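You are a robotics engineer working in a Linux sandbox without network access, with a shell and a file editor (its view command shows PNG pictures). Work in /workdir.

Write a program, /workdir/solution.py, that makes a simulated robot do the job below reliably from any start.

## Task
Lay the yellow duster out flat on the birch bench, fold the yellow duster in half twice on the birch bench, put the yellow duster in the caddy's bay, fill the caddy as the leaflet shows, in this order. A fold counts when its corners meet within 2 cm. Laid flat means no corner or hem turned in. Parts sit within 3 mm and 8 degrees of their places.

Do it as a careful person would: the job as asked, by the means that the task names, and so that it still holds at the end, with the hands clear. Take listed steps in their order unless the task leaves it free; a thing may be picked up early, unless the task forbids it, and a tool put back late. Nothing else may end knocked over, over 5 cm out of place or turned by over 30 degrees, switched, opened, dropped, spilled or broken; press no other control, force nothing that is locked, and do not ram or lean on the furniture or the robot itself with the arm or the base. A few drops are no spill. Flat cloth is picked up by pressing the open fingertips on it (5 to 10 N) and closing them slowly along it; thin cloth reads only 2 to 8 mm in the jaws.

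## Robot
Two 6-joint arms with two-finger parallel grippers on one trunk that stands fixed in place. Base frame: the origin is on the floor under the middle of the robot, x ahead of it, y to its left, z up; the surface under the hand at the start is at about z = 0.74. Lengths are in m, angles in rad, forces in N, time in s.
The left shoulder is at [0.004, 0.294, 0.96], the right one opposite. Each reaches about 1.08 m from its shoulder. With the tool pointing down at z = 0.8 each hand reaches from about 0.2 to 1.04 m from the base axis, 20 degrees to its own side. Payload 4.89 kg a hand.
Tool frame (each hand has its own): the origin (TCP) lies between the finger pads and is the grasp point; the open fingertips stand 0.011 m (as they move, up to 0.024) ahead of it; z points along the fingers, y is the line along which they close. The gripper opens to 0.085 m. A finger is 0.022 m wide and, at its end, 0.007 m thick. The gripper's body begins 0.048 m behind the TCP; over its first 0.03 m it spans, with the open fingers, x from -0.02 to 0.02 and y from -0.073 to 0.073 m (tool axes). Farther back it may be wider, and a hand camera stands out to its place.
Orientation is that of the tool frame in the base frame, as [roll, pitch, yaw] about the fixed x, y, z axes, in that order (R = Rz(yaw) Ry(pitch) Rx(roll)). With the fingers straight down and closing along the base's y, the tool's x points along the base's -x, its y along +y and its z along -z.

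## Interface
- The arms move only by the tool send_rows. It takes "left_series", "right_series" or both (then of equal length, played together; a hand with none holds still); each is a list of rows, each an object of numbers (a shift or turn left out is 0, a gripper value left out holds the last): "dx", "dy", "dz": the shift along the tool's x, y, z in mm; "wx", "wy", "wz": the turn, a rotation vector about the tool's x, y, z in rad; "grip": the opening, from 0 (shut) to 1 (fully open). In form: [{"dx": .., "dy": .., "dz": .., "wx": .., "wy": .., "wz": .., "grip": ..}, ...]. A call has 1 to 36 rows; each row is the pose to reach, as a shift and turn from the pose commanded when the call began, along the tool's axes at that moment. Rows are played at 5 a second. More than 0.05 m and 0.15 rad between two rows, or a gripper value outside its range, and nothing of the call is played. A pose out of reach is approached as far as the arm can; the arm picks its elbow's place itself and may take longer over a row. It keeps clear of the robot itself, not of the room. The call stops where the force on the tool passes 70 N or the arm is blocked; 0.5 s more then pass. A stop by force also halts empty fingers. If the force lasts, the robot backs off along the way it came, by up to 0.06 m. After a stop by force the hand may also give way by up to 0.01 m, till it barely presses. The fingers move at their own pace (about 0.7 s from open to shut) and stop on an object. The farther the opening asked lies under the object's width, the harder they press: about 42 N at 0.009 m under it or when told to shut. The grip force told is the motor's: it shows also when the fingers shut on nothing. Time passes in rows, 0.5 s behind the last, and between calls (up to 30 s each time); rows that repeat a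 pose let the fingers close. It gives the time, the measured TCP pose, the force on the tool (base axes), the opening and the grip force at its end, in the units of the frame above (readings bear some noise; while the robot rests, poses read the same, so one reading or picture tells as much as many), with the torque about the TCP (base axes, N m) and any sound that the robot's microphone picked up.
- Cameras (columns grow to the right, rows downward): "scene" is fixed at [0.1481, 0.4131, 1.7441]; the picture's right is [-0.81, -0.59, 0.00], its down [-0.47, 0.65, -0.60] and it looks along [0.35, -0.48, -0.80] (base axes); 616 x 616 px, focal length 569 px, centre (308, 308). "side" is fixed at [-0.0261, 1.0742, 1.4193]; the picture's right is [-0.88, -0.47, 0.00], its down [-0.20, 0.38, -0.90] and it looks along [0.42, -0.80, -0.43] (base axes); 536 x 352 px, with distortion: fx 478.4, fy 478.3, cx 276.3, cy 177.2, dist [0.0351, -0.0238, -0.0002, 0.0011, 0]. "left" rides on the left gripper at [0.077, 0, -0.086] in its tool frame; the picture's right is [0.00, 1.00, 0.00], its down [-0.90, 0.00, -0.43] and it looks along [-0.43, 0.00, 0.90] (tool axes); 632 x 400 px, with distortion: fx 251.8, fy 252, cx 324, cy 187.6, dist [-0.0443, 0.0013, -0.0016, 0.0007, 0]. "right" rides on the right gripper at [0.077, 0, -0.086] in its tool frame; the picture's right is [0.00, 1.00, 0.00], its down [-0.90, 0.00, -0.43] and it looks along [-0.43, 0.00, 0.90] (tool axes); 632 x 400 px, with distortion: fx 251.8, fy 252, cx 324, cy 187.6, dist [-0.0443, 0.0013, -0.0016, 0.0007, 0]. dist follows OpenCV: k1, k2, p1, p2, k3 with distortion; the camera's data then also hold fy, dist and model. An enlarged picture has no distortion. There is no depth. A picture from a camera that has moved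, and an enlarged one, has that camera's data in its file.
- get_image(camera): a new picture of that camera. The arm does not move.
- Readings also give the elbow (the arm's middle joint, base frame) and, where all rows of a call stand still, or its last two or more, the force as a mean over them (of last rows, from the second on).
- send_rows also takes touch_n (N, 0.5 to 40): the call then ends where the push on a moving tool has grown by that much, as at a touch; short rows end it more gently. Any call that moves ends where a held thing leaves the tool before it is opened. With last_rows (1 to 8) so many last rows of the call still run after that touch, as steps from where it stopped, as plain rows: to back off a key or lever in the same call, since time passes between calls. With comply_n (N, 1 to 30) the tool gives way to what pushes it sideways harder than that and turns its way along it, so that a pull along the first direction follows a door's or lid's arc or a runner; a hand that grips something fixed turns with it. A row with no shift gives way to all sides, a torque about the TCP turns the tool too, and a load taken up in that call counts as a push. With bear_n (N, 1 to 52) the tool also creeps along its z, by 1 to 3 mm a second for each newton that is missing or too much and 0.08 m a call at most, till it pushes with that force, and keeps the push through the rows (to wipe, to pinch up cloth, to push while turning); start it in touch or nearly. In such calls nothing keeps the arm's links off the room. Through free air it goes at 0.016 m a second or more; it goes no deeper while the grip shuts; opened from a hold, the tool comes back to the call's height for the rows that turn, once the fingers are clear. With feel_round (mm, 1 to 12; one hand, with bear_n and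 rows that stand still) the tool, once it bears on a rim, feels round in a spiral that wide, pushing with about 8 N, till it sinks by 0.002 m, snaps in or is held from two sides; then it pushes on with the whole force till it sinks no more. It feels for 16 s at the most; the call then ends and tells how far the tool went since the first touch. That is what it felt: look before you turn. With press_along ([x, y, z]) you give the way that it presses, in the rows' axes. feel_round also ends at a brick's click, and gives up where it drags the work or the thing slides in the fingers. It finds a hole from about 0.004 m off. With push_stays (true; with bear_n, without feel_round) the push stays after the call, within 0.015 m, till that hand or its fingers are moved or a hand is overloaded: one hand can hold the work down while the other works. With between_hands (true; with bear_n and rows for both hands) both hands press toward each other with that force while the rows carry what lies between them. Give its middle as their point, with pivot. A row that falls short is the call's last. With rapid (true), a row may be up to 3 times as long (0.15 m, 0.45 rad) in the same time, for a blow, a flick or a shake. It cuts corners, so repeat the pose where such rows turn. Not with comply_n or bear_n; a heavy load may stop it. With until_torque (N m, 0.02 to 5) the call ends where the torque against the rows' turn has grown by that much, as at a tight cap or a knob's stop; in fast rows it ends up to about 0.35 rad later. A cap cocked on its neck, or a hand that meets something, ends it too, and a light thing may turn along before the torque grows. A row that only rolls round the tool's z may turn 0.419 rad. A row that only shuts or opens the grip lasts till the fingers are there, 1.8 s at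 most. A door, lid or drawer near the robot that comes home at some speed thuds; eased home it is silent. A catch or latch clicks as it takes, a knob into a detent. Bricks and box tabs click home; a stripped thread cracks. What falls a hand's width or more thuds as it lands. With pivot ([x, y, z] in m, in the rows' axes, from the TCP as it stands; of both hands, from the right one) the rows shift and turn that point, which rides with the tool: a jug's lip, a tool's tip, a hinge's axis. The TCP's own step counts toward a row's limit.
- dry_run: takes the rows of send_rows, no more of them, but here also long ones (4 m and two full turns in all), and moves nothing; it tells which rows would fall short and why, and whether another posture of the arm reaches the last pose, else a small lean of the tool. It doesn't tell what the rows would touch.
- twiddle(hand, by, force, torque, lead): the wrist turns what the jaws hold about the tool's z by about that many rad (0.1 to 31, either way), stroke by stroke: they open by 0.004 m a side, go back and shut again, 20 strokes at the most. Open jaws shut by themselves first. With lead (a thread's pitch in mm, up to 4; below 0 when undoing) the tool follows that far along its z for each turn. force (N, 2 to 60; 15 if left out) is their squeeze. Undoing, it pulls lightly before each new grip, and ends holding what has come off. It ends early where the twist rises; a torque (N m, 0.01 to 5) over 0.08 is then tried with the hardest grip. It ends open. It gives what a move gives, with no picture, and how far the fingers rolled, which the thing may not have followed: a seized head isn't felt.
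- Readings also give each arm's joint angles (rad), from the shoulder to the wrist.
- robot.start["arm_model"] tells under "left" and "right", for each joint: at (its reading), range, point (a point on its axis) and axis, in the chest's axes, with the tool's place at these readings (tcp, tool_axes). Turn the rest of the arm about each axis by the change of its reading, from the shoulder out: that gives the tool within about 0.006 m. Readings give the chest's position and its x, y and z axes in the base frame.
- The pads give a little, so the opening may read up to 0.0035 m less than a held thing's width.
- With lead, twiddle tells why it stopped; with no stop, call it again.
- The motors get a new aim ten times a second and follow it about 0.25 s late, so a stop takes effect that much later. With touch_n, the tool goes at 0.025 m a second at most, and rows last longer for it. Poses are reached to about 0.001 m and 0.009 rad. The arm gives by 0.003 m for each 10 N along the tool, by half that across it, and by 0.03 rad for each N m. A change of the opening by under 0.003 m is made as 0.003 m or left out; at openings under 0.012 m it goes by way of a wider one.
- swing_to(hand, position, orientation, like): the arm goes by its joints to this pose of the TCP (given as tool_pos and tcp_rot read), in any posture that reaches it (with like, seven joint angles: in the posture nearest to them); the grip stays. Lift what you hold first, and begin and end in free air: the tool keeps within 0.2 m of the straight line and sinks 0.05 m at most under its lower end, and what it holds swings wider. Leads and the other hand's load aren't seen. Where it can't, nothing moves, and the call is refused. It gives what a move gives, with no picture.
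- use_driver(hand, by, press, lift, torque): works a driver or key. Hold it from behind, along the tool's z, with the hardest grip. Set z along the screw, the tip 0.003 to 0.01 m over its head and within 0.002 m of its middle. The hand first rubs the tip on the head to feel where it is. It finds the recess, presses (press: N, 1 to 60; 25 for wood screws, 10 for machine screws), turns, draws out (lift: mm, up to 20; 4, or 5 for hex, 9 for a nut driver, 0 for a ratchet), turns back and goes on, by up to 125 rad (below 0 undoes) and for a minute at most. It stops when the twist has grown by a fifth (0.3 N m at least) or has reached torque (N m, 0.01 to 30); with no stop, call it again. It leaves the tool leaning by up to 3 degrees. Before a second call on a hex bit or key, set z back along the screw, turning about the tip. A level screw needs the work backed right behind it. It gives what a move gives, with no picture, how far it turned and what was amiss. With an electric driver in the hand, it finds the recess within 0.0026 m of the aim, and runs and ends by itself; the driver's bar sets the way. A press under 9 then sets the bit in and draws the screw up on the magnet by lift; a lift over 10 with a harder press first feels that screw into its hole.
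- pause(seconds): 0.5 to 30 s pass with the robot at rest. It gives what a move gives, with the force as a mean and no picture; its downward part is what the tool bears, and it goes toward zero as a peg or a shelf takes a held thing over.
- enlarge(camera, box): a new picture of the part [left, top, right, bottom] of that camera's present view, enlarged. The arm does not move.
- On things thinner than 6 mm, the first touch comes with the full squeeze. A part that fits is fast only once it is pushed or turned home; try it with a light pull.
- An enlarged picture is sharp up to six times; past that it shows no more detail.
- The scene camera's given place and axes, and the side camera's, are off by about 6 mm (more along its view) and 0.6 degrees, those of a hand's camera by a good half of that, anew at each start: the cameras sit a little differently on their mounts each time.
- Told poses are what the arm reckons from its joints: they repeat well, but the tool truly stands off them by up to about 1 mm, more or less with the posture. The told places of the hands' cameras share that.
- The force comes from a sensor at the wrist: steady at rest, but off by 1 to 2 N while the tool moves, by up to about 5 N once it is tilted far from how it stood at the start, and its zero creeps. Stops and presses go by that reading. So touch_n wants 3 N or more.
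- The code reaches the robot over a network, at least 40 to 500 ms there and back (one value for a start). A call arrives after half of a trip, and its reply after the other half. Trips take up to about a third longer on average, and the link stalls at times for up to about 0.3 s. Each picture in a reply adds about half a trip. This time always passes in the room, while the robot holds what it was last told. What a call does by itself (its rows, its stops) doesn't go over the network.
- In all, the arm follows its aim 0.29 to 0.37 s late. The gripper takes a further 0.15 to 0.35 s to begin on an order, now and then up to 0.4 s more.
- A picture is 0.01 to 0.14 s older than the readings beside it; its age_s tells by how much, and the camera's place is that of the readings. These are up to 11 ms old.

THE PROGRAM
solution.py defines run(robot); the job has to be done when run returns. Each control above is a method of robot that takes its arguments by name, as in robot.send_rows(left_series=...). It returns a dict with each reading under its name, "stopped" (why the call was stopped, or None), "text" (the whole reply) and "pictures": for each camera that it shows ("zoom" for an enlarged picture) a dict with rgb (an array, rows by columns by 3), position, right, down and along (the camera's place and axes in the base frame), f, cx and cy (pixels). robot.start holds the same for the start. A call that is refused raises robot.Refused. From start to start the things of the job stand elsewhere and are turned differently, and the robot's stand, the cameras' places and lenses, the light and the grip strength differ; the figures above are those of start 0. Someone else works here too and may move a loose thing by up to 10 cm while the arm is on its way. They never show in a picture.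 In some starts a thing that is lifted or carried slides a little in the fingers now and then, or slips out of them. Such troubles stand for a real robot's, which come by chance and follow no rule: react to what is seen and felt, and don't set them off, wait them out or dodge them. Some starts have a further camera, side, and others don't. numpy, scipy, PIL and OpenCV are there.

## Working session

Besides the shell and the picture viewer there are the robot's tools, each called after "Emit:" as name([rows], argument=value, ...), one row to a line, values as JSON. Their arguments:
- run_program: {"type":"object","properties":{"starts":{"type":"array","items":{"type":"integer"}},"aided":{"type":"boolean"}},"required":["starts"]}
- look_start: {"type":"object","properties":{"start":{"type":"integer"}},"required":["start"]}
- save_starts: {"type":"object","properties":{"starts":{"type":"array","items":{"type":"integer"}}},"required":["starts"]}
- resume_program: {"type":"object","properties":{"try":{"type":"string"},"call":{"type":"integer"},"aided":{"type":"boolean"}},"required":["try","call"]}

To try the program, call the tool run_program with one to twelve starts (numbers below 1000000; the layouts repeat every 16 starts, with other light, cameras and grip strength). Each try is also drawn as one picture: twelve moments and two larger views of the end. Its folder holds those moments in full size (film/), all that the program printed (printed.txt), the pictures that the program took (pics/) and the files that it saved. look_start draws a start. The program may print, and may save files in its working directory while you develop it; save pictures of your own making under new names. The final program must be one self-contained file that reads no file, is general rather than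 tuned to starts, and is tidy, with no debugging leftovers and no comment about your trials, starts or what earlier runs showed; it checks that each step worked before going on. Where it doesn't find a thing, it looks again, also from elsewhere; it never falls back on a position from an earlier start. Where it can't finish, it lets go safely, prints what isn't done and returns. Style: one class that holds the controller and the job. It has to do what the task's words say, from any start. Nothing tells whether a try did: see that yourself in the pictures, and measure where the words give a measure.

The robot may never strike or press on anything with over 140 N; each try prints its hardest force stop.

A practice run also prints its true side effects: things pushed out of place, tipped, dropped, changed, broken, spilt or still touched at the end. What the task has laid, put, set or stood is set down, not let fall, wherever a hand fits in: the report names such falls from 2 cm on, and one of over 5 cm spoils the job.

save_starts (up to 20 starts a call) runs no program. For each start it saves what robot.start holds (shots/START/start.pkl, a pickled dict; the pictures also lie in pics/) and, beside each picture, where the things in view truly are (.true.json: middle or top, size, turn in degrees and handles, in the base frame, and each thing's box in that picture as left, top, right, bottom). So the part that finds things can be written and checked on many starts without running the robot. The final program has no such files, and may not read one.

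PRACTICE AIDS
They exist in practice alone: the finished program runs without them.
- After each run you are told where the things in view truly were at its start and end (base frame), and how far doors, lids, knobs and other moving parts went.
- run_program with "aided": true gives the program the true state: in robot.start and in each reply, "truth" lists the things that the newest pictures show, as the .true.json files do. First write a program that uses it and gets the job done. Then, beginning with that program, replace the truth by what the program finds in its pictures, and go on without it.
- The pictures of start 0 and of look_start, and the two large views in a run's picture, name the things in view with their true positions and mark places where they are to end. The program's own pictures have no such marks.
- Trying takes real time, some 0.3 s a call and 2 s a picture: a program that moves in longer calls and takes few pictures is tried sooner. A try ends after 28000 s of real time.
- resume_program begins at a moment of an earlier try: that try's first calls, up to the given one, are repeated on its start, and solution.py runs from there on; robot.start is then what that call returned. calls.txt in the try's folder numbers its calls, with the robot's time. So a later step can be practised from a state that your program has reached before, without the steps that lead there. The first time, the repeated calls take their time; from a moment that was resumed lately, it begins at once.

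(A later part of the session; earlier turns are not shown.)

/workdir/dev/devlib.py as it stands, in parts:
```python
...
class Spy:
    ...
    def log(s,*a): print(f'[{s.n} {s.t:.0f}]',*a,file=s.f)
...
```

```bash
cd /workdir/dev; cat > sm.py <<'E'
import sys,glob,re
n=int(sys.argv[1]); L=int(sys.argv[2]) if len(sys.argv)>2 else 60
for d in sorted(glob.glob('/workdir/runs/%03d_*'%n),key=lambda d:int(d.split('start')[1])):
    out=[d.split('/')[-1][9:]]
    for l in open(d+'/log.txt'):
        if 'VARIANT' in l: out.append(l.split('VARIANT')[1].strip().split(',peek')[0]+':')
        elif 'SHAPE' in l:
            m=re.search(r'it(\d+) stage (\d) area ([\d.]+).*gap (\d+) skew (\S+).*open ([\d.]+) half (\d+) quarter (\d+) top (\d+)',l)
            if not m: out.append('?'); continue
            a=float(m[3]); s='#%s:%s'%(m[1],m[6][1:] if m[6][0]=='0' else m[6])
            if a>.92: s+='[%s g%s k%s]'%(m[3][1:],m[4],m[5])
            if int(m[7])<45: s+='[h%s q%s t%s g%s]'%(m[7],m[8],m[9],m[4]) if int(m[8])<200 else '[h%s g%s]'%(m[7],m[4])
            out.append(s+('/S'+m[2] if m[2]!='0' else ''))
        elif '] plan' in l: out.append(l.split()[-1])
        elif '] tug' in l: out.append('t' if l.split()[-1]!='0' else 't0')
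        elif 'pinched' in l:
            w=[float(x)*1000 for x in re.findall(r'-?\d\.\d+',l.split('pinched')[1])]; k=len(w)//2
            if min(w[k:])<1.2 or max(w[k:])>5.5: out.append('(%s)'%','.join('%.0f'%x for x in w))
        elif '  !' in l: out.append('!'+re.sub(r".*\['",'',l).strip()[:L].replace('stopped in row','row').replace('the held thing left the tool','LOST'))
        elif 'TROUBLE' in l: out.append('TR:'+l.split('TROUBLE')[1].strip()[:L])
        elif 'DRY' in l: out.append('dry')
        elif 'Error' in l or 'RESULT' in l: out.append(l.strip()[:120])
    res=[]
    for o in out:
        if res and res[-1][0]==o: res[-1][1]+=1
        else: res.append([o,1])
    print(' '.join(o if k==1 else '%s*%d'%(o,k) for o,k in res)); print()
E
python3 sm.py 45
```

```text
112 tilt=0.0,op=60,tow=30: #0:.29 E #1:.41 !right hand would fall short: row 14 (row 14: the arm would m dry E #2:.77 !left hand would fall short: row 14 (row 14: the arm would me dry !left hand would fall short: row 13 (row 13: the arm would me dry E #3:.95[.956 g18 k-5] !left hand would fall short: row 13 (row 13: the arm would me dry !left hand would fall short: row 12 (row 12: the arm would me dry !right hand would fall short: row 12, 13, 14, 15, 16, 17 (row dry !right hand would fall short: row 11, 12, 13, 14, 15, 16 (row dry !left hand would fall short: row 12 (row 12: the arm would me dry !right hand would fall short: row 11, 12, 13, 14, 15, 16 (row dry !left hand would fall short: row 13 (row 13: the arm would me dry !left hand would fall short: row 12 (row 12: the arm would me dry !right hand would fall short: row 12, 13, 14, 15, 16, 17 (row dry !right hand would fall short: row 11, 12, 13, 14, 15, 16 (row dry !left hand would fall short: row 13, 14 (row 13: the arm woul dry !left hand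 would fall short: row 12, 13 (row 12: the arm woul dry !right hand would fall short: row 12, 13, 14, 15, 16, 17 (row dry !right hand would fall short: row 11, 12, 13, 14, 15, 16 (row dry !left hand would fall short: row 12, 13, 14, 15 (row 12: join dry !left hand would fall short: row 11, 12, 13, 14 (row 11: join dry !right hand would fall short: row 12, 13, 14, 15, 16, 17 (row dry !right hand would fall short: row 11, 12, 13, 14, 15, 16 (row dry !left hand would fall short: row 11, 12, 13, 14 (row 11: join dry !right hand would fall short: row 11, 12, 13, 14, 15, 16 (row dry !left hand would fall short: row 12, 13 (row 12: the arm woul dry !right hand would fall short: row 11, 12, 13, 14, 15, 16 (row dry !left hand would fall short: row 12, 13, 14, 15 (row 12: join dry !left hand would fall short: row 11, 12, 13, 14 (row 11: join dry !left hand would fall short: row 11, 12, 13, 14 (row 11: join dry !right hand would fall short: row 12, 13, 14, 15, 16, 17 (row dry !right hand would fall short: row 11, 12, 13, 14, 15, 16 (row dry !right hand would fall short: row 12, 13, 14, 15, 16, 17 (row dry !right hand would fall short: row 11, 12, 13, 14, 15, 16 (row dry !right hand would fall short: row 11, 12, 13, 14, 15, 16 (row dry !right hand would fall short: row 12, 13, 14, 15, 16, 17 (row dry !right hand would fall short: row 11, 12, 13, 14, 15, 16 (row dry !left hand would fall short: row 11, 12, 13, 14 (row 11: join dry !right hand would fall short: row 11, 12, 13, 14, 15, 16 (row dry !right hand would fall short: row 11, 12, 13, 14, 15, 16 (row dry !right hand would fall short: row 11, 12, 13, 14, 15, 16 (row dry !left hand would fall short: row 12, 13, 14, 15 (row 12: join dry !left hand would fall short: row 11, 12, 13, 14 (row 11: join dry !left hand would fall short: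 row 11, 12, 13, 14 (row 11: join dry !right hand would fall short: row 12, 13, 14, 15, 16, 17 (row dry !right hand would fall short: row 11, 12, 13, 14, 15, 16 (row dry !right hand would fall short: row 12, 13, 14, 15, 16, 17 (row dry !right hand would fall short: row 11, 12, 13, 14, 15, 16 (row dry !right hand would fall short: row 11, 12, 13, 14, 15, 16 (row dry !right hand would fall short: row 12, 13, 14, 15, 16, 17 (row dry !right hand would fall short: row 11, 12, 13, 14, 15, 16 (row dry !left hand would fall short: row 11, 12, 13, 14 (row 11: join dry !right hand would fall short: row 11, 12, 13, 14, 15, 16 (row dry !right hand would fall short: row 11, 12, 13, 14, 15, 16 (row dry !right hand would fall short: row 11, 12, 13, 14, 15, 16 (row dry !left hand would fall short: row 12, 13, 14, 15 (row 12: join dry !left hand would fall short: row 11, 12, 13, 14 (row 11: join dry !left hand would fall short: row 11, 12, 13, 14 (row 11: join dry !left hand would fall short: row 13 (row 13: the arm would me dry !left hand would fall short: row 12 (row 12: the arm would me dry !right hand would fall short: row 12, 13, 14, 15, 16, 17 (row dry !right hand would fall short: row 11, 12, 13, 14, 15, 16 (row dry !right hand would fall short: row 11, 12, 13, 14, 15, 16 (row dry !left hand would fall short: row 13 (row 13: the arm would me dry !left hand would fall short: row 12 (row 12: the arm would me dry !left hand would fall short: row 11, 12, 13, 14 (row 11: join dry !left hand would fall short: row 12 (row 12: the arm would me dry !right hand would fall short: row 11, 12, 13, 14, 15, 16 (row dry !left hand would fall short: row 12 (row 12: the arm would me dry !left hand would fall short: row 12, 13, 14, 15 (row 12: join dry !left hand would fall short: row 11, 12, 13, 14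 (row 11: join dry !left hand would fall short: row 11, 12, 13, 14 (row 11: join dry !right hand would fall short: row 12, 13, 14, 15, 16, 17 (row dry !right hand would fall short: row 11, 12, 13, 14, 15, 16 (row dry !left hand would fall short: row 15 (row 15: the arm would me dry !left hand would fall short: row 14 (row 14: the arm would me dry !left hand would fall short: row 14 (row 14: the arm would me dry !right hand would fall short: row 12, 13, 14, 15, 16, 17 (row dry !right hand would fall short: row 11, 12, 13, 14, 15, 16 (row dry !left hand would fall short: row 12 (row 12: the arm would me dry !right hand would fall short: row 11, 12, 13, 14, 15, 16 (row dry !right hand would fall short: row 11, 12, 13, 14, 15, 16 (row dry !right hand would fall short: row 11, 12, 13, 14, 15, 16 (row dry !left hand would fall short: row 12 (row 12: the arm would me dry !right hand would fall short: row 12, 13, 14, 15, 16, 17 (row dry !right hand would fall short: row 11, 12, 13, 14, 15, 16 (row dry !right hand would fall short: row 11, 12, 13, 14, 15, 16 (row dry !right hand would fall short: row 12, 13, 14, 15, 16, 17 (row dry !right hand would fall short: row 11, 12, 13, 14, 15, 16 (row dry !left hand would fall short: row 13 (row 13: the arm would me dry !left hand would fall short: row 12 (row 12: the arm would me dry !right hand would fall short: row 12, 13, 14, 15, 16, 17 (row dry !right hand would fall short: row 11, 12, 13, 14, 15, 16 (row dry !right hand would fall short: row 12, 13, 14, 15, 16, 17 (row dry !right hand would fall short: row 11, 12, 13, 14, 15, 16 (row dry !right hand would fall short: row 12, 13, 14, 15, 16, 17 (row dry !right hand would fall short: row 11, 12, 13, 14, 15, 16 (row dry !right hand would fall short: row 11, 12, 13, 14, 15, 16 (row dry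 !right hand would fall short: row 11, 12, 13, 14, 15, 16 (row dry !right hand would fall short: row 11, 12, 13, 14, 15, 16 (row dry !right hand would fall short: row 11, 12, 13, 14, 15, 16 (row dry !right hand would fall short: row 11, 12, 13, 14, 15, 16 (row dry !right hand would fall short: row 12, 13, 14, 15, 16, 17 (row dry !right hand would fall short: row 11, 12, 13, 14, 15, 16 (row dry !right hand would fall short: row 11, 12, 13, 14, 15, 16 (row dry !right hand would fall short: row 12, 13, 14, 15, 16, 17 (row dry !right hand would fall short: row 11, 12, 13, 14, 15, 16 (row dry !right hand would fall short: row 11, 12, 13, 14, 15, 16 (row dry !right hand would fall short: row 11, 12, 13, 14, 15, 16 (row dry !right hand would fall short: row 11, 12, 13, 14, 15, 16 (row dry !right hand would fall short: row 12, 13, 14, 15, 16, 17 (row dry !right hand would fall short: row 11, 12, 13, 14, 15, 16 (row dry !right hand would fall short: row 11, 12, 13, 14, 15, 16 (row dry !right hand would fall short: row 12, 13, 14, 15, 16, 17 (row dry !right hand would fall short: row 11, 12, 13, 14, 15, 16 (row dry !right hand would fall short: row 12, 13, 14, 15, 16, 17 (row dry !right hand would fall short: row 11, 12, 13, 14, 15, 16 (row dry !right hand would fall short: row 12, 13, 14, 15, 16, 17 (row dry !right hand would fall short: row 11, 12, 13, 14, 15, 16 (row dry !right hand would fall short: row 12, 13, 14, 15, 16, 17 (row dry !right hand would fall short: row 11, 12, 13, 14, 15, 16 (row dry !right hand would fall short: row 12, 13, 14, 15, 16, 17 (row dry !right hand would fall short: row 11, 12, 13, 14, 15, 16 (row dry !right hand would fall short: row 11, 12, 13, 14, 15, 16 (row dry !right hand would fall short: row 11, 12, 13, 14, 15, 16 (row dry !right hand would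 fall short: row 11, 12, 13, 14, 15, 16 (row dry !right hand would fall short: row 11, 12, 13, 14, 15, 16 (row dry !right hand would fall short: row 12, 13, 14, 15, 16, 17 (row dry !right hand would fall short: row 11, 12, 13, 14, 15, 16 (row dry !right hand would fall short: row 12, 13, 14, 15, 16, 17 (row dry !right hand would fall short: row 11, 12, 13, 14, 15, 16 (row dry !right hand would fall short: row 11, 12, 13, 14, 15, 16 (row dry !right hand would fall short: row 11, 12, 13, 14, 15, 16 (row dry !right hand would fall short: row 11, 12, 13, 14, 15, 16 (row dry !right hand would fall short: row 11, 12, 13, 14, 15, 16 (row dry !right hand would fall short: row 11, 12, 13, 14, 15, 16 (row dry !right hand would fall short: row 12, 13, 14, 15, 16, 17 (row dry !right hand would fall short: row 11, 12, 13, 14, 15, 16 (row dry !right hand would fall short: row 11, 12, 13, 14, 15, 16 (row dry !right hand would fall short: row 12, 13, 14, 15, 16, 17 (row dry !right hand would fall short: row 11, 12, 13, 14, 15, 16 (row dry !right hand would fall short: row 11, 12, 13, 14, 15, 16 (row dry !right hand would fall short: row 11, 12, 13, 14, 15, 16 (row dry !right hand would fall short: row 11, 12, 13, 14, 15, 16 (row dry !right hand would fall short: row 12, 13, 14, 15, 16, 17 (row dry !right hand would fall short: row 11, 12, 13, 14, 15, 16 (row dry !right hand would fall short: row 11, 12, 13, 14, 15, 16 (row dry !right hand would fall short: row 12, 13, 14, 15, 16, 17 (row dry !right hand would fall short: row 11, 12, 13, 14, 15, 16 (row dry !right hand would fall short: row 12, 13, 14, 15, 16, 17 (row dry !right hand would fall short: row 11, 12, 13, 14, 15, 16 (row dry !right hand would fall short: row 12, 13, 14, 15, 16, 17 (row dry !right hand would fall short: row 11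, 12, 13, 14, 15, 16 (row dry !right hand would fall short: row 12, 13, 14, 15, 16, 17 (row dry !right hand would fall short: row 11, 12, 13, 14, 15, 16 (row dry !right hand would fall short: row 12, 13, 14, 15, 16, 17 (row dry !right hand would fall short: row 11, 12, 13, 14, 15, 16 (row dry !right hand would fall short: row 11, 12, 13, 14, 15, 16 (row dry !right hand would fall short: row 11, 12, 13, 14, 15, 16 (row dry !right hand would fall short: row 11, 12, 13, 14, 15, 16 (row dry !right hand would fall short: row 11, 12, 13, 14, 15, 16 (row dry !right hand would fall short: row 12, 13, 14, 15, 16, 17 (row dry !right hand would fall short: row 11, 12, 13, 14, 15, 16 (row dry !right hand would fall short: row 12, 13, 14, 15, 16, 17 (row dry !right hand would fall short: row 11, 12, 13, 14, 15, 16 (row dry !right hand would fall short: row 11, 12, 13, 14, 15, 16 (row dry !right hand would fall short: row 11, 12, 13, 14, 15, 16 (row dry !right hand would fall short: row 11, 12, 13, 14, 15, 16 (row dry !right hand would fall short: row 11, 12, 13, 14, 15, 16 (row dry !right hand would fall short: row 12, 13, 14, 15, 16, 17 (row dry !right hand would fall short: row 11, 12, 13, 14, 15, 16 (row dry !right hand would fall short: row 11, 12, 13, 14, 15, 16 (row dry !right hand would fall short: row 12, 13, 14, 15, 16, 17 (row dry !right hand would fall short: row 11, 12, 13, 14, 15, 16 (row dry !right hand would fall short: row 11, 12, 13, 14, 15, 16 (row dry !right hand would fall short: row 12, 13, 14, 15, 16, 17 (row dry !right hand would fall short: row 11, 12, 13, 14, 15, 16 (row dry !right hand would fall short: row 11, 12, 13, 14, 15, 16 (row dry !right hand would fall short: row 12, 13, 14, 15, 16, 17 (row dry !right hand would fall short: row 11, 12, 13, 14, 15, 16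 (row dry !right hand would fall short: row 12, 13, 14, 15, 16, 17 (row dry !right hand would fall short: row 11, 12, 13, 14, 15, 16 (row dry !right hand would fall short: row 12, 13, 14, 15, 16, 17 (row dry !right hand would fall short: row 11, 12, 13, 14, 15, 16 (row dry !right hand would fall short: row 12, 13, 14, 15, 16, 17 (row dry !right hand would fall short: row 11, 12, 13, 14, 15, 16 (row dry !right hand would fall short: row 12, 13, 14, 15, 16, 17 (row dry !right hand would fall short: row 11, 12, 13, 14, 15, 16 (row dry !right hand would fall short: row 11, 12, 13, 14, 15, 16 (row dry !right hand would fall short: row 11, 12, 13, 14, 15, 16 (row dry !right hand would fall short: row 11, 12, 13, 14, 15, 16 (row dry !right hand would fall short: row 11, 12, 13, 14, 15, 16 (row dry !right hand would fall short: row 12, 13, 14, 15, 16, 17 (row dry !right hand would fall short: row 11, 12, 13, 14, 15, 16 (row dry !right hand would fall short: row 11, 12, 13, 14, 15, 16 (row dry !right hand would fall short: row 12, 13, 14, 15, 16, 17 (row dry !right hand would fall short: row 11, 12, 13, 14, 15, 16 (row dry !right hand would fall short: row 11, 12, 13, 14, 15, 16 (row dry !right hand would fall short: row 12, 13, 14, 15, 16, 17 (row dry !right hand would fall short: row 11, 12, 13, 14, 15, 16 (row dry !right hand would fall short: row 11, 12, 13, 14, 15, 16 (row dry !right hand would fall short: row 12, 13, 14, 15, 16, 17 (row dry !right hand would fall short: row 11, 12, 13, 14, 15, 16 (row dry !right hand would fall short: row 12, 13, 14, 15, 16, 17 (row dry !right hand would fall short: row 11, 12, 13, 14, 15, 16 (row dry !right hand would fall short: row 12, 13, 14, 15, 16, 17 (row dry !right hand would fall short: row 11, 12, 13, 14, 15, 16 (row dry !right hand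 would fall short: row 12, 13, 14, 15, 16, 17 (row dry !right hand would fall short: row 11, 12, 13, 14, 15, 16 (row dry !right hand would fall short: row 12, 13, 14, 15, 16, 17 (row dry !right hand would fall short: row 11, 12, 13, 14, 15, 16 (row dry !left hand would fall short: row 14 (row 14: the arm would me dry !left hand would fall short: row 14 (row 14: the arm would me dry !right hand would fall short: row 11, 12, 13, 14, 15, 16 (row dry E #4:.72 E (9,2,9,2) #5:.92 [374 676] RESULT 0

113 tilt=0.0,op=60,tow=30: #0:.28 E #1:.72 E #2:.78 E #3:.95[.953 g14 k-18] t*2 #4:.98[.975 g9 k-16]/S1 t #5:.99[.990 g10 k-9]/S1 t #6:.99[.991 g10 k-6]/S1 F #7:.50[h20 g3]/S2 !right hand would fall short: row 3, 4, 5, 6, 7 (row 3: joint dry !right hand would fall short: row 3, 4, 5, 6, 7, 8 (row 3: jo dry !right hand would fall short: row 3, 4, 5, 6, 7 (row 3: joint dry !right hand would fall short: row 3, 4, 5, 6, 7 (row 3: joint dry !right hand would fall short: row 3, 4, 5, 6, 7, 8 (row 3: jo dry !right hand would fall short: row 3, 4, 5, 6, 7 (row 3: joint dry !right hand would fall short: row 3, 4, 5, 6, 7, 8 (row 3: jo dry !right hand would fall short: row 3, 4, 5, 6, 7 (row 3: joint dry !right hand would fall short: row 3, 4, 5, 6, 7, 8 (row 3: jo dry !right hand would fall short: row 3, 4, 5, 6, 7 (row 3: joint dry !right hand would fa...
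< truncated lines 3-18 >
...ll short: row 3, 4, 5, 6, 7 (row 3: joint dry !right hand would fall short: row 3, 4, 5, 6, 7, 8 (row 3: jo dry !right hand would fall short: row 3, 4, 5, 6, 7 (row 3: joint dry !right hand would fall short: row 3, 4, 5, 6, 7 (row 3: joint dry !right hand would fall short: row 3, 4, 5, 6, 7 (row 3: joint dry !right hand would fall short: row 3, 4, 5, 6, 7, 8 (row 3: jo dry !right hand would fall short: row 3, 4, 5, 6, 7 (row 3: joint dry !right hand would fall short: row 3, 4, 5, 6, 7 (row 3: joint dry !right hand would fall short: row 3, 4, 5, 6, 7 (row 3: joint dry !right hand would fall short: row 3, 4, 5, 6, 7 (row 3: joint dry !right hand would fall short: row 3, 4, 5, 6, 7 (row 3: joint dry !right hand would fall short: row 3, 4, 5, 6, 7, 8 (row 3: jo dry !right hand would fall short: row 3, 4, 5, 6, 7 (row 3: joint dry !right hand would fall short: row 3, 4, 5, 6, 7 (row 3: joint dry !right hand would fall short: row 3, 4, 5, 6, 7, 8 (row 3: jo dry !right hand would fall short: row 3, 4, 5, 6, 7 (row 3: joint dry !right hand would fall short: row 3, 4, 5, 6, 7, 8 (row 3: jo dry !right hand would fall short: row 3, 4, 5, 6, 7 (row 3: joint dry !right hand would fall short: row 3, 4, 5, 6, 7 (row 3: joint dry !right hand would fall short: row 3, 4, 5, 6, 7, 8 (row 3: jo dry !right hand would fall short: row 3, 4, 5, 6, 7 (row 3: joint dry !right hand would fall short: row 3, 4, 5, 6, 7 (row 3: joint dry !right hand would fall short: row 3, 4, 5, 6, 7 (row 3: joint dry !right hand would fall short: row 3, 4, 5, 6, 7, 8 (row 3: jo dry !right hand would fall short: row 3, 4, 5, 6, 7 (row 3: joint dry !right hand would fall short: row 3, 4, 5, 6, 7 (row 3: joint dry !right hand would fall short: row 3, 4, 5, 6, 7, 8 (row 3: jo dry !right hand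 would fall short: row 3, 4, 5, 6, 7 (row 3: joint dry !right hand would fall short: row 3, 4, 5, 6, 7, 8 (row 3: jo dry !right hand would fall short: row 3, 4, 5, 6, 7 (row 3: joint dry !right hand would fall short: row 3, 4, 5, 6, 7 (row 3: joint dry !right hand would fall short: row 3, 4, 5, 6, 7, 8 (row 3: jo dry !right hand would fall short: row 3, 4, 5, 6, 7 (row 3: joint dry !right hand would fall short: row 3, 4, 5, 6, 7 (row 3: joint dry !right hand would fall short: row 3, 4, 5, 6, 7 (row 3: joint dry !right hand would fall short: row 3, 4, 5, 6, 7, 8 (row 3: jo dry !left hand would fall short: row 7 (row 7: the arm would meet dry !left hand would fall short: row 7 (row 7: the arm would meet dry !right hand would fall short: row 3, 4, 5, 6, 7, 8 (row 3: jo dry !right hand would fall short: row 3, 4, 5, 6, 7 (row 3: joint dry !right hand would fall short: row 3, 4, 5, 6, 7, 8 (row 3: jo dry !right hand would fall short: row 3, 4, 5, 6, 7 (row 3: joint dry !right hand would fall short: row 3, 4, 5, 6, 7 (row 3: joint dry !right hand would fall short: row 3, 4, 5, 6, 7, 8 (row 3: jo dry !right hand would fall short: row 3, 4, 5, 6, 7 (row 3: joint dry !right hand would fall short: row 3, 4, 5, 6, 7 (row 3: joint dry !left hand would fall short: row 7 (row 7: the arm would meet dry !right hand would fall short: row 3, 4, 5, 6, 7, 8 (row 3: jo dry !right hand would fall short: row 3, 4, 5, 6, 7 (row 3: joint dry !left hand would fall short: row 7 (row 7: the arm would meet dry !right hand would fall short: row 3, 4, 5, 6, 7, 8 (row 3: jo dry !right hand would fall short: row 3, 4, 5, 6, 7 (row 3: joint dry !right hand would fall short: row 3, 4, 5, 6, 7, 8 (row 3: jo dry !right hand would fall short: row 3, 4, 5, 6, 7 (row 3: joint dry !right hand would fall short: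 row 3, 4, 5, 6, 7 (row 3: joint dry !right hand would fall short: row 3, 4, 5, 6, 7 (row 3: joint dry !right hand would fall short: row 3, 4, 5, 6, 7, 8 (row 3: jo dry !right hand would fall short: row 3, 4, 5, 6, 7 (row 3: joint dry !right hand would fall short: row 3, 4, 5, 6, 7 (row 3: joint dry !right hand would fall short: row 3, 4, 5, 6, 7 (row 3: joint dry !right hand would fall short: row 3, 4, 5, 6, 7 (row 3: joint dry !right hand would fall short: row 3, 4, 5, 6, 7 (row 3: joint dry !right hand would fall short: row 3, 4, 5, 6, 7, 8 (row 3: jo dry !right hand would fall short: row 3, 4, 5, 6, 7 (row 3: joint dry !left hand would fall short: row 7 (row 7: the arm would meet dry !right hand would fall short: row 3, 4, 5, 6, 7, 8 (row 3: jo dry !right hand would fall short: row 3, 4, 5, 6, 7 (row 3: joint dry !right hand would fall short: row 3, 4, 5, 6, 7, 8 (row 3: jo dry !right hand would fall short: row 3, 4, 5, 6, 7 (row 3: joint dry !right hand would fall short: row 3, 4, 5, 6, 7 (row 3: joint dry !right hand would fall short: row 3, 4, 5, 6, 7, 8 (row 3: jo dry !right hand would fall short: row 3, 4, 5, 6, 7 (row 3: joint dry !right hand would fall short: row 3, 4, 5, 6, 7 (row 3: joint dry !left hand would fall short: row 7 (row 7: the arm would meet dry !right hand would fall short: row 3, 4, 5, 6, 7, 8 (row 3: jo dry !right hand would fall short: row 3, 4, 5, 6, 7 (row 3: joint dry !left hand would fall short: row 7 (row 7: the arm would meet dry !right hand would fall short: row 3, 4, 5, 6, 7, 8 (row 3: jo dry !right hand would fall short: row 3, 4, 5, 6, 7 (row 3: joint dry !right hand would fall short: row 3, 4, 5, 6, 7, 8 (row 3: jo dry !right hand would fall short: row 3, 4, 5, 6, 7 (row 3: joint dry !right hand would fall short: row 3, 4, 5, 6, 7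 (row 3: joint dry !right hand would fall short: row 3, 4, 5, 6, 7, 8 (row 3: jo dry !right hand would fall short: row 3, 4, 5, 6, 7 (row 3: joint dry !right hand would fall short: row 3, 4, 5, 6, 7 (row 3: joint dry F #7:.26[h22 q25 t19 g7]/S3 F (2,3,1,3) #8:.25[h23 q27 t24 g11]/S3 F #9:.27[h30 q42 t35 g18] [494 671] RESULT 0

121 tilt=0.15,op=50,tow=40: #0:.27 E #1:.66 E #2:.71 E #3:.72 E #4:.98[.980 g12 k-3] t*2 #5:.98[.979 g7 k4]/S1 F #6:.49[h8 g7]/S2 F (7,6,6,3) #7:.26[h19 q29 t27 g13]/S3 F #8:.27[h9 q38 t33 g12] E #9:.32[h32 q141 t29 g91] [254 632] RESULT 0

122 tilt=0.0,op=60,tow=30: #0:.29 E #1:.55 E #2:.59 ![88 201]    ! dry_run ["left hand would fall short: row 10 ( dry ![89 201]    ! dry_run ["left hand would fall short: row 9 (r dry !right hand would fall short: row 3, 4, 5, 6, 7, 8, 9, 10, 11 dry !right hand would fall short: row 3, 4, 5, 6, 7, 8, 9, 10, 11 dry !right hand would fall short: row 3, 4, 5, 6, 7, 8, 9, 10, 11 dry !right hand would fall short: row 3, 4, 5, 6, 7, 8, 9, 10, 11 dry !right hand would fall short: row 3, 4, 5, 6, 7, 8, 9, 10, 11 dry !right hand would fall short: row 3, 4, 5, 6, 7, 8, 9, 10, 11 dry !right hand would fall short: row 3, 4, 5, 6, 7, 8, 9, 10, 11 dry !right hand would fall short: row 3, 4, 5, 6, 7, 8, 9, 10, 11 dry !right hand would fall short: row 3, 4, 5, 6, 7, 8, 9, 10, 11 dry !right hand would fall short: row 3, 4, 5, 6, 7, 8, 9, 10, 11 dry !right hand would fall short: row 3, 4, 5, 6, 7, 8, 9, 10, 11 dry !right hand would fall short: row 3, 4, 5, 6, 7, 8, 9, 10, 11 dry !right hand would fall short: row 3, 4, 5, 6, 7, 8, 9, 10, 11 dry !right hand would fall short: row 3, 4, 5, 6, 7, 8, 9, 10, 11 dry !right hand would fall short: row 3, 4, 5, 6, 7, 8, 9, 10, 11 dry !right hand would fall short: row 3, 4, 5, 6, 7, 8, 9, 10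, 11 dry !right hand would fall short: row 3, 4, 5, 6, 7, 8, 9, 10, 11 dry !right hand would fall short: row 3, 4, 5, 6, 7, 8, 9, 10, 11 dry !right hand would fall short: row 3, 4, 5, 6, 7, 8, 9, 10, 11 dry !right hand would fall short: row 3, 4, 5, 6, 7, 8, 9, 10, 11 dry !right hand would fall short: row 3, 4, 5, 6, 7, 8, 9, 10, 11 dry !right hand would fall short: row 3, 4, 5, 6, 7, 8, 9, 10, 11 dry !right hand would fall short: row 3, 4, 5, 6, 7, 8, 9, 10, 11 dry !right hand would fall short: row 3, 4, 5, 6, 7, 8, 9, 10, 11 dry !right hand would fall short: row 3, 4, 5, 6, 7, 8, 9, 10, 11 dry !right hand would fall short: row 3, 4, 5, 6, 7, 8, 9, 10, 11 dry !right hand would fall short: row 3, 4, 5, 6, 7, 8, 9, 10, 11 dry !right hand would fall short: row 3, 4, 5, 6, 7, 8, 9, 10, 11 dry !right hand would fall short: row 3, 4, 5, 6, 7, 8, 9, 10, 11 dry !right hand would fall short: row 3, 4, 5, 6, 7, 8, 9, 10, 11 dry !right hand would fall short: row 3, 4, 5, 6, 7, 8, 9, 10, 11 dry !right hand would fall short: row 3, 4, 5, 6, 7, 8, 9, 10, 11 dry !right hand would fall short: row 3, 4, 5, 6, 7, 8, 9, 10, 11 dry !right hand would fall short: row 3, 4, 5, 6, 7, 8, 9, 10, 11 dry !right hand would fall short: row 3, 4, 5, 6, 7, 8, 9, 10, 11 dry !right hand would fall short: row 3, 4, 5, 6, 7, 8, 9, 10, 11 dry !right hand would fall short: row 3, 4, 5, 6, 7, 8, 9, 10, 11 dry !right hand would fall short: row 3, 4, 5, 6, 7, 8, 9, 10, 11 dry !right hand would fall short: row 3, 4, 5, 6, 7, 8, 9, 10, 11 dry !right hand would fall short: row 3, 4, 5, 6, 7, 8, 9, 10, 11 dry !right hand would fall short: row 3, 4, 5, 6, 7, 8, 9, 10, 11 dry !right hand would fall short: row 3, 4, 5, 6, 7, 8, 9, 10, 11 dry !right hand would fall short: row 3, 4, 5, 6, 7, 8, 9, 10, 11 dry !right hand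 would fall short: row 3, 4, 5, 6, 7, 8, 9, 10, 11 dry !right hand would fall short: row 3, 4, 5, 6, 7, 8, 9, 10, 11 dry !right hand would fall short: row 3, 4, 5, 6, 7, 8, 9, 10, 11 dry !right hand would fall short: row 3, 4, 5, 6, 7, 8, 9, 10, 11 dry !right hand would fall short: row 3, 4, 5, 6, 7, 8, 9, 10, 11 dry ![138 201]    ! dry_run ["left hand would fall short: row 10  dry ![139 201]    ! dry_run ["left hand would fall short: row 9 ( dry E #3:.72 E !row 5 (right hand): LOST; (8,5,2,0) #4:.85 E #5:.96[.959 g17 k19] t*2 #6:.98[.971 g12 k12] E #7:.98[.980 g10 k-10]/S1 t*2 #8:.98[.978 g6 k-8]/S1 t #9:.98[.986 g7 k-6]/S1 t #10:.95[.956 g22 k-27] [311 626] RESULT 0

123 tilt=0.15,op=50,tow=40: #0:.25 E #1:.30 E #2:.34 E #3:.57 E #4:.83 !right hand would fall short: row 11, 12, 13, 14, 15, 16 (row dry !right hand would fall short: row 11, 12, 13, 14, 15, 16 (row dry !right hand would fall short: row 12, 13, 14, 15, 16, 17 (row dry !right hand would fall short: row 11, 12, 13, 14, 15, 16 (row dry !right hand would fall short: row 12, 13, 14, 15, 16, 17 (row dry !right hand would fall short: row 11, 12, 13, 14, 15, 16 (row dry ![140 346]    ! dry_run ["left hand would fall short: row 14, dry ![141 346]    ! dry_run ["left hand would fall short: row 13, dry !right hand would fall short: row 12, 13, 14, 15, 16, 17 (row dry !right hand would fall short: row 11, 12, 13, 14, 15, 16 (row dry !right hand would fall short: row 12, 13, 14, 15, 16, 17 (row dry !right hand would fall short: row 11, 12, 13, 14, 15, 16 (row dry ![146 346]    ! dry_run ["left hand would fall short: row 14, dry ![147 346]    ! dry_run ["left hand would fall short: row 13, dry !right hand would fall short: row 12, 13, 14, 15, 16, 17 (row dry !right hand would fall short: row 11, 12, 13, 14, 15, 16 (row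 dry ![150 346]    ! dry_run ["left hand would fall short: row 13, dry ![151 346]    ! dry_run ["left hand would fall short: row 13, dry ![152 346]    ! dry_run ["left hand would fall short: row 13, dry ![153 346]    ! dry_run ["left hand would fall short: row 13, dry ![154 346]    ! dry_run ["left hand would fall short: row 13, dry !left hand would fall short: row 12 (row 12: the arm would me dry !right hand would fall short: row 11, 12, 13, 14, 15, 16 (row dry !right hand would fall short: row 12, 13, 14, 15, 16, 17 (row dry !right hand would fall short: row 11, 12, 13, 14, 15, 16 (row dry !right hand would fall short: row 12, 13, 14, 15, 16, 17 (row dry !right hand would fall short: row 11, 12, 13, 14, 15, 16 (row dry !right hand would fall short: row 12, 13, 14, 15, 16, 17 (row dry !right hand would fall short: row 11, 12, 13, 14, 15, 16 (row dry !right hand would fall short: row 12, 13, 14, 15, 16, 17 (row dry !right hand would fall short: row 11, 12, 13, 14, 15, 16 (row dry !right hand would fall short: row 12, 13, 14, 15, 16, 17 (row dry !right hand would fall short: row 11, 12, 13, 14, 15, 16 (row dry !right hand would fall short: row 12, 13, 14, 15, 16, 17 (row dry !right hand would fall short: row 11, 12, 13, 14, 15, 16 (row dry !right hand would fall short: row 12, 13, 14, 15, 16, 17 (row dry !right hand would fall short: row 11, 12, 13, 14, 15, 16 (row dry !right hand would fall short: row 12, 13, 14, 15, 16, 17 (row dry !right hand would fall short: row 11, 12, 13, 14, 15, 16 (row dry !right hand would fall short: row 11, 12, 13, 14, 15, 16 (row dry !right hand would fall short: row 11, 12, 13, 14, 15, 16 (row dry !right hand would fall short: row 11, 12, 13, 14, 15, 16 (row dry !right hand would fall short: row 11, 12, 13, 14, 15, 16 (row dry !right hand would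 fall short: row 11, 12, 13, 14, 15, 16 (row dry !right hand would fall short: row 11, 12, 13, 14, 15, 16 (row dry !right hand would fall short: row 11, 12, 13, 14, 15, 16 (row dry !right hand would fall short: row 12, 13, 14, 15, 16, 17 (row dry !right hand would fall short: row 11, 12, 13, 14, 15, 16 (row dry !right hand would fall short: row 12, 13, 14, 15, 16, 17 (row dry !right hand would fall short: row 11, 12, 13, 14, 15, 16 (row dry !right hand would fall short: row 12, 13, 14, 15, 16, 17 (row dry !right hand would fall short: row 11, 12, 13, 14, 15, 16 (row dry !right hand would fall short: row 12, 13, 14, 15, 16, 17 (row dry !right hand would fall short: row 11, 12, 13, 14, 15, 16 (row dry !right hand would fall short: row 12, 13, 14, 15, 16, 17 (row dry !right hand would fall short: row 11, 12, 13, 14, 15, 16 (row dry !right hand would fall short: row 12, 13, 14, 15, 16, 17 (row dry !right hand would fall short: row 11, 12, 13, 14, 15, 16 (row dry !right hand would fall short: row 12, 13, 14, 15, 16, 17 (row dry !right hand would fall short: row 11, 12, 13, 14, 15, 16 (row dry !right hand would fall short: row 12, 13, 14, 15, 16, 17 (row dry !right hand would fall short: row 11, 12, 13, 14, 15, 16 (row dry !right hand would fall short: row 11, 12, 13, 14, 15, 16 (row dry !right hand would fall short: row 11, 12, 13, 14, 15, 16 (row dry !right hand would fall short: row 11, 12, 13, 14, 15, 16 (row dry !right hand would fall short: row 11, 12, 13, 14, 15, 16 (row dry !right hand would fall short: row 11, 12, 13, 14, 15, 16 (row dry !right hand would fall short: row 11, 12, 13, 14, 15, 16 (row dry !right hand would fall short: row 12, 13, 14, 15, 16, 17 (row dry !right hand would fall short: row 11, 12, 13, 14, 15, 16 (row dry !right hand would fall short: row 12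, 13, 14, 15, 16, 17 (row dry !right hand would fall short: row 11, 12, 13, 14, 15, 16 (row dry ![206 346]    ! dry_run ["left hand would fall short: row 14  dry ![207 346]    ! dry_run ["left hand would fall short: row 13  dry ![208 346]    ! dry_run ["left hand would fall short: row 13  dry ![209 346]    ! dry_run ["left hand would fall short: row 13  dry ![210 346]    ! dry_run ["left hand would fall short: row 13  dry E #5:.97[.971 g13 k-10] t*2 #6:.97[.973 g6 k1]/S1 F #7:.52[h5 g2]/S2 F #8:.26[h8 q17 t13 g3]/S3 F (0,0,0,0) #9:.27[h11 q15 t16 g5]/S3 F (8,0,3,0) #10:.26[h9 q16 t17 g5]/S3 [340 748] RESULT 3
```

```bash
cd /workdir/dev; cat sm.py; wc -l src/*; cat build.sh
```

```text
import sys,glob,re
n=int(sys.argv[1]); L=int(sys.argv[2]) if len(sys.argv)>2 else 60
for d in sorted(glob.glob('/workdir/runs/%03d_*'%n),key=lambda d:int(d.split('start')[1])):
    out=[d.split('/')[-1][9:]]
    for l in open(d+'/log.txt'):
        if 'VARIANT' in l: out.append(l.split('VARIANT')[1].strip().split(',peek')[0]+':')
        elif 'SHAPE' in l:
            m=re.search(r'it(\d+) stage (\d) area ([\d.]+).*gap (\d+) skew (\S+).*open ([\d.]+) half (\d+) quarter (\d+) top (\d+)',l)
            if not m: out.append('?'); continue
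            a=float(m[3]); s='#%s:%s'%(m[1],m[6][1:] if m[6][0]=='0' else m[6])
            if a>.92: s+='[%s g%s k%s]'%(m[3][1:],m[4],m[5])
            if int(m[7])<45: s+='[h%s q%s t%s g%s]'%(m[7],m[8],m[9],m[4]) if int(m[8])<200 else '[h%s g%s]'%(m[7],m[4])
            out.append(s+('/S'+m[2] if m[2]!='0' else ''))
        elif '] plan' in l: out.append(l.split()[-1])
        elif '] tug' in l: out.append('t' if l.split()[-1]!='0' else 't0')
        elif 'pinched' in l:
            w=[float(x)*1000 for x in re.findall(r'-?\d\.\d+',l.split('pinched')[1])]; k=len(w)//2
            if min(w[k:])<1.2 or max(w[k:])>5.5: out.append('(%s)'%','.join('%.0f'%x for x in w))
        elif '  !' in l: out.append('!'+re.sub(r".*\['",'',l).strip()[:L].replace('stopped in row','row').replace('the held thing left the tool','LOST'))
        elif 'TROUBLE' in l: out.append('TR:'+l.split('TROUBLE')[1].strip()[:L])
        elif 'DRY' in l: out.append('dry')
        elif 'Error' in l or 'RESULT' in l: out.append(l.strip()[:120])
    res=[]
    for o in out:
        if res and res[-1][0]==o: res[-1][1]+=1
        else: res.append([o,1])
    print(' '.join(o if k==1 else '%s*%d'%(o,k) for o,k in res)); print()
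    24 src/00_head.py
   154 src/10_geom.py
    65 src/20_cam.py
    92 src/25_paint.py
    65 src/27_room.py
   108 src/30_caddy.py
    98 src/35_duster.py
   165 src/40_parts.py
   153 src/50_ctl.py
   199 src/55_room.py
   392 src/60_cloth.py
   278 src/70_fill.py
     4 src/90_run.py
  1797 total
#!/bin/bash
# usage: build.sh [experiment.py]
cd /workdir/dev
if [ -n "$1" ]; then cat $(ls src/[0-8]*.py) devlib.py "$@" > ../solution.py; else cat src/*.py > ../solution.py; fi
cat $(ls src/[0-8]*.py) > lib.py
python3 -m py_compile ../solution.py && echo built $(wc -l < ../solution.py) lines $(date +%T)
```

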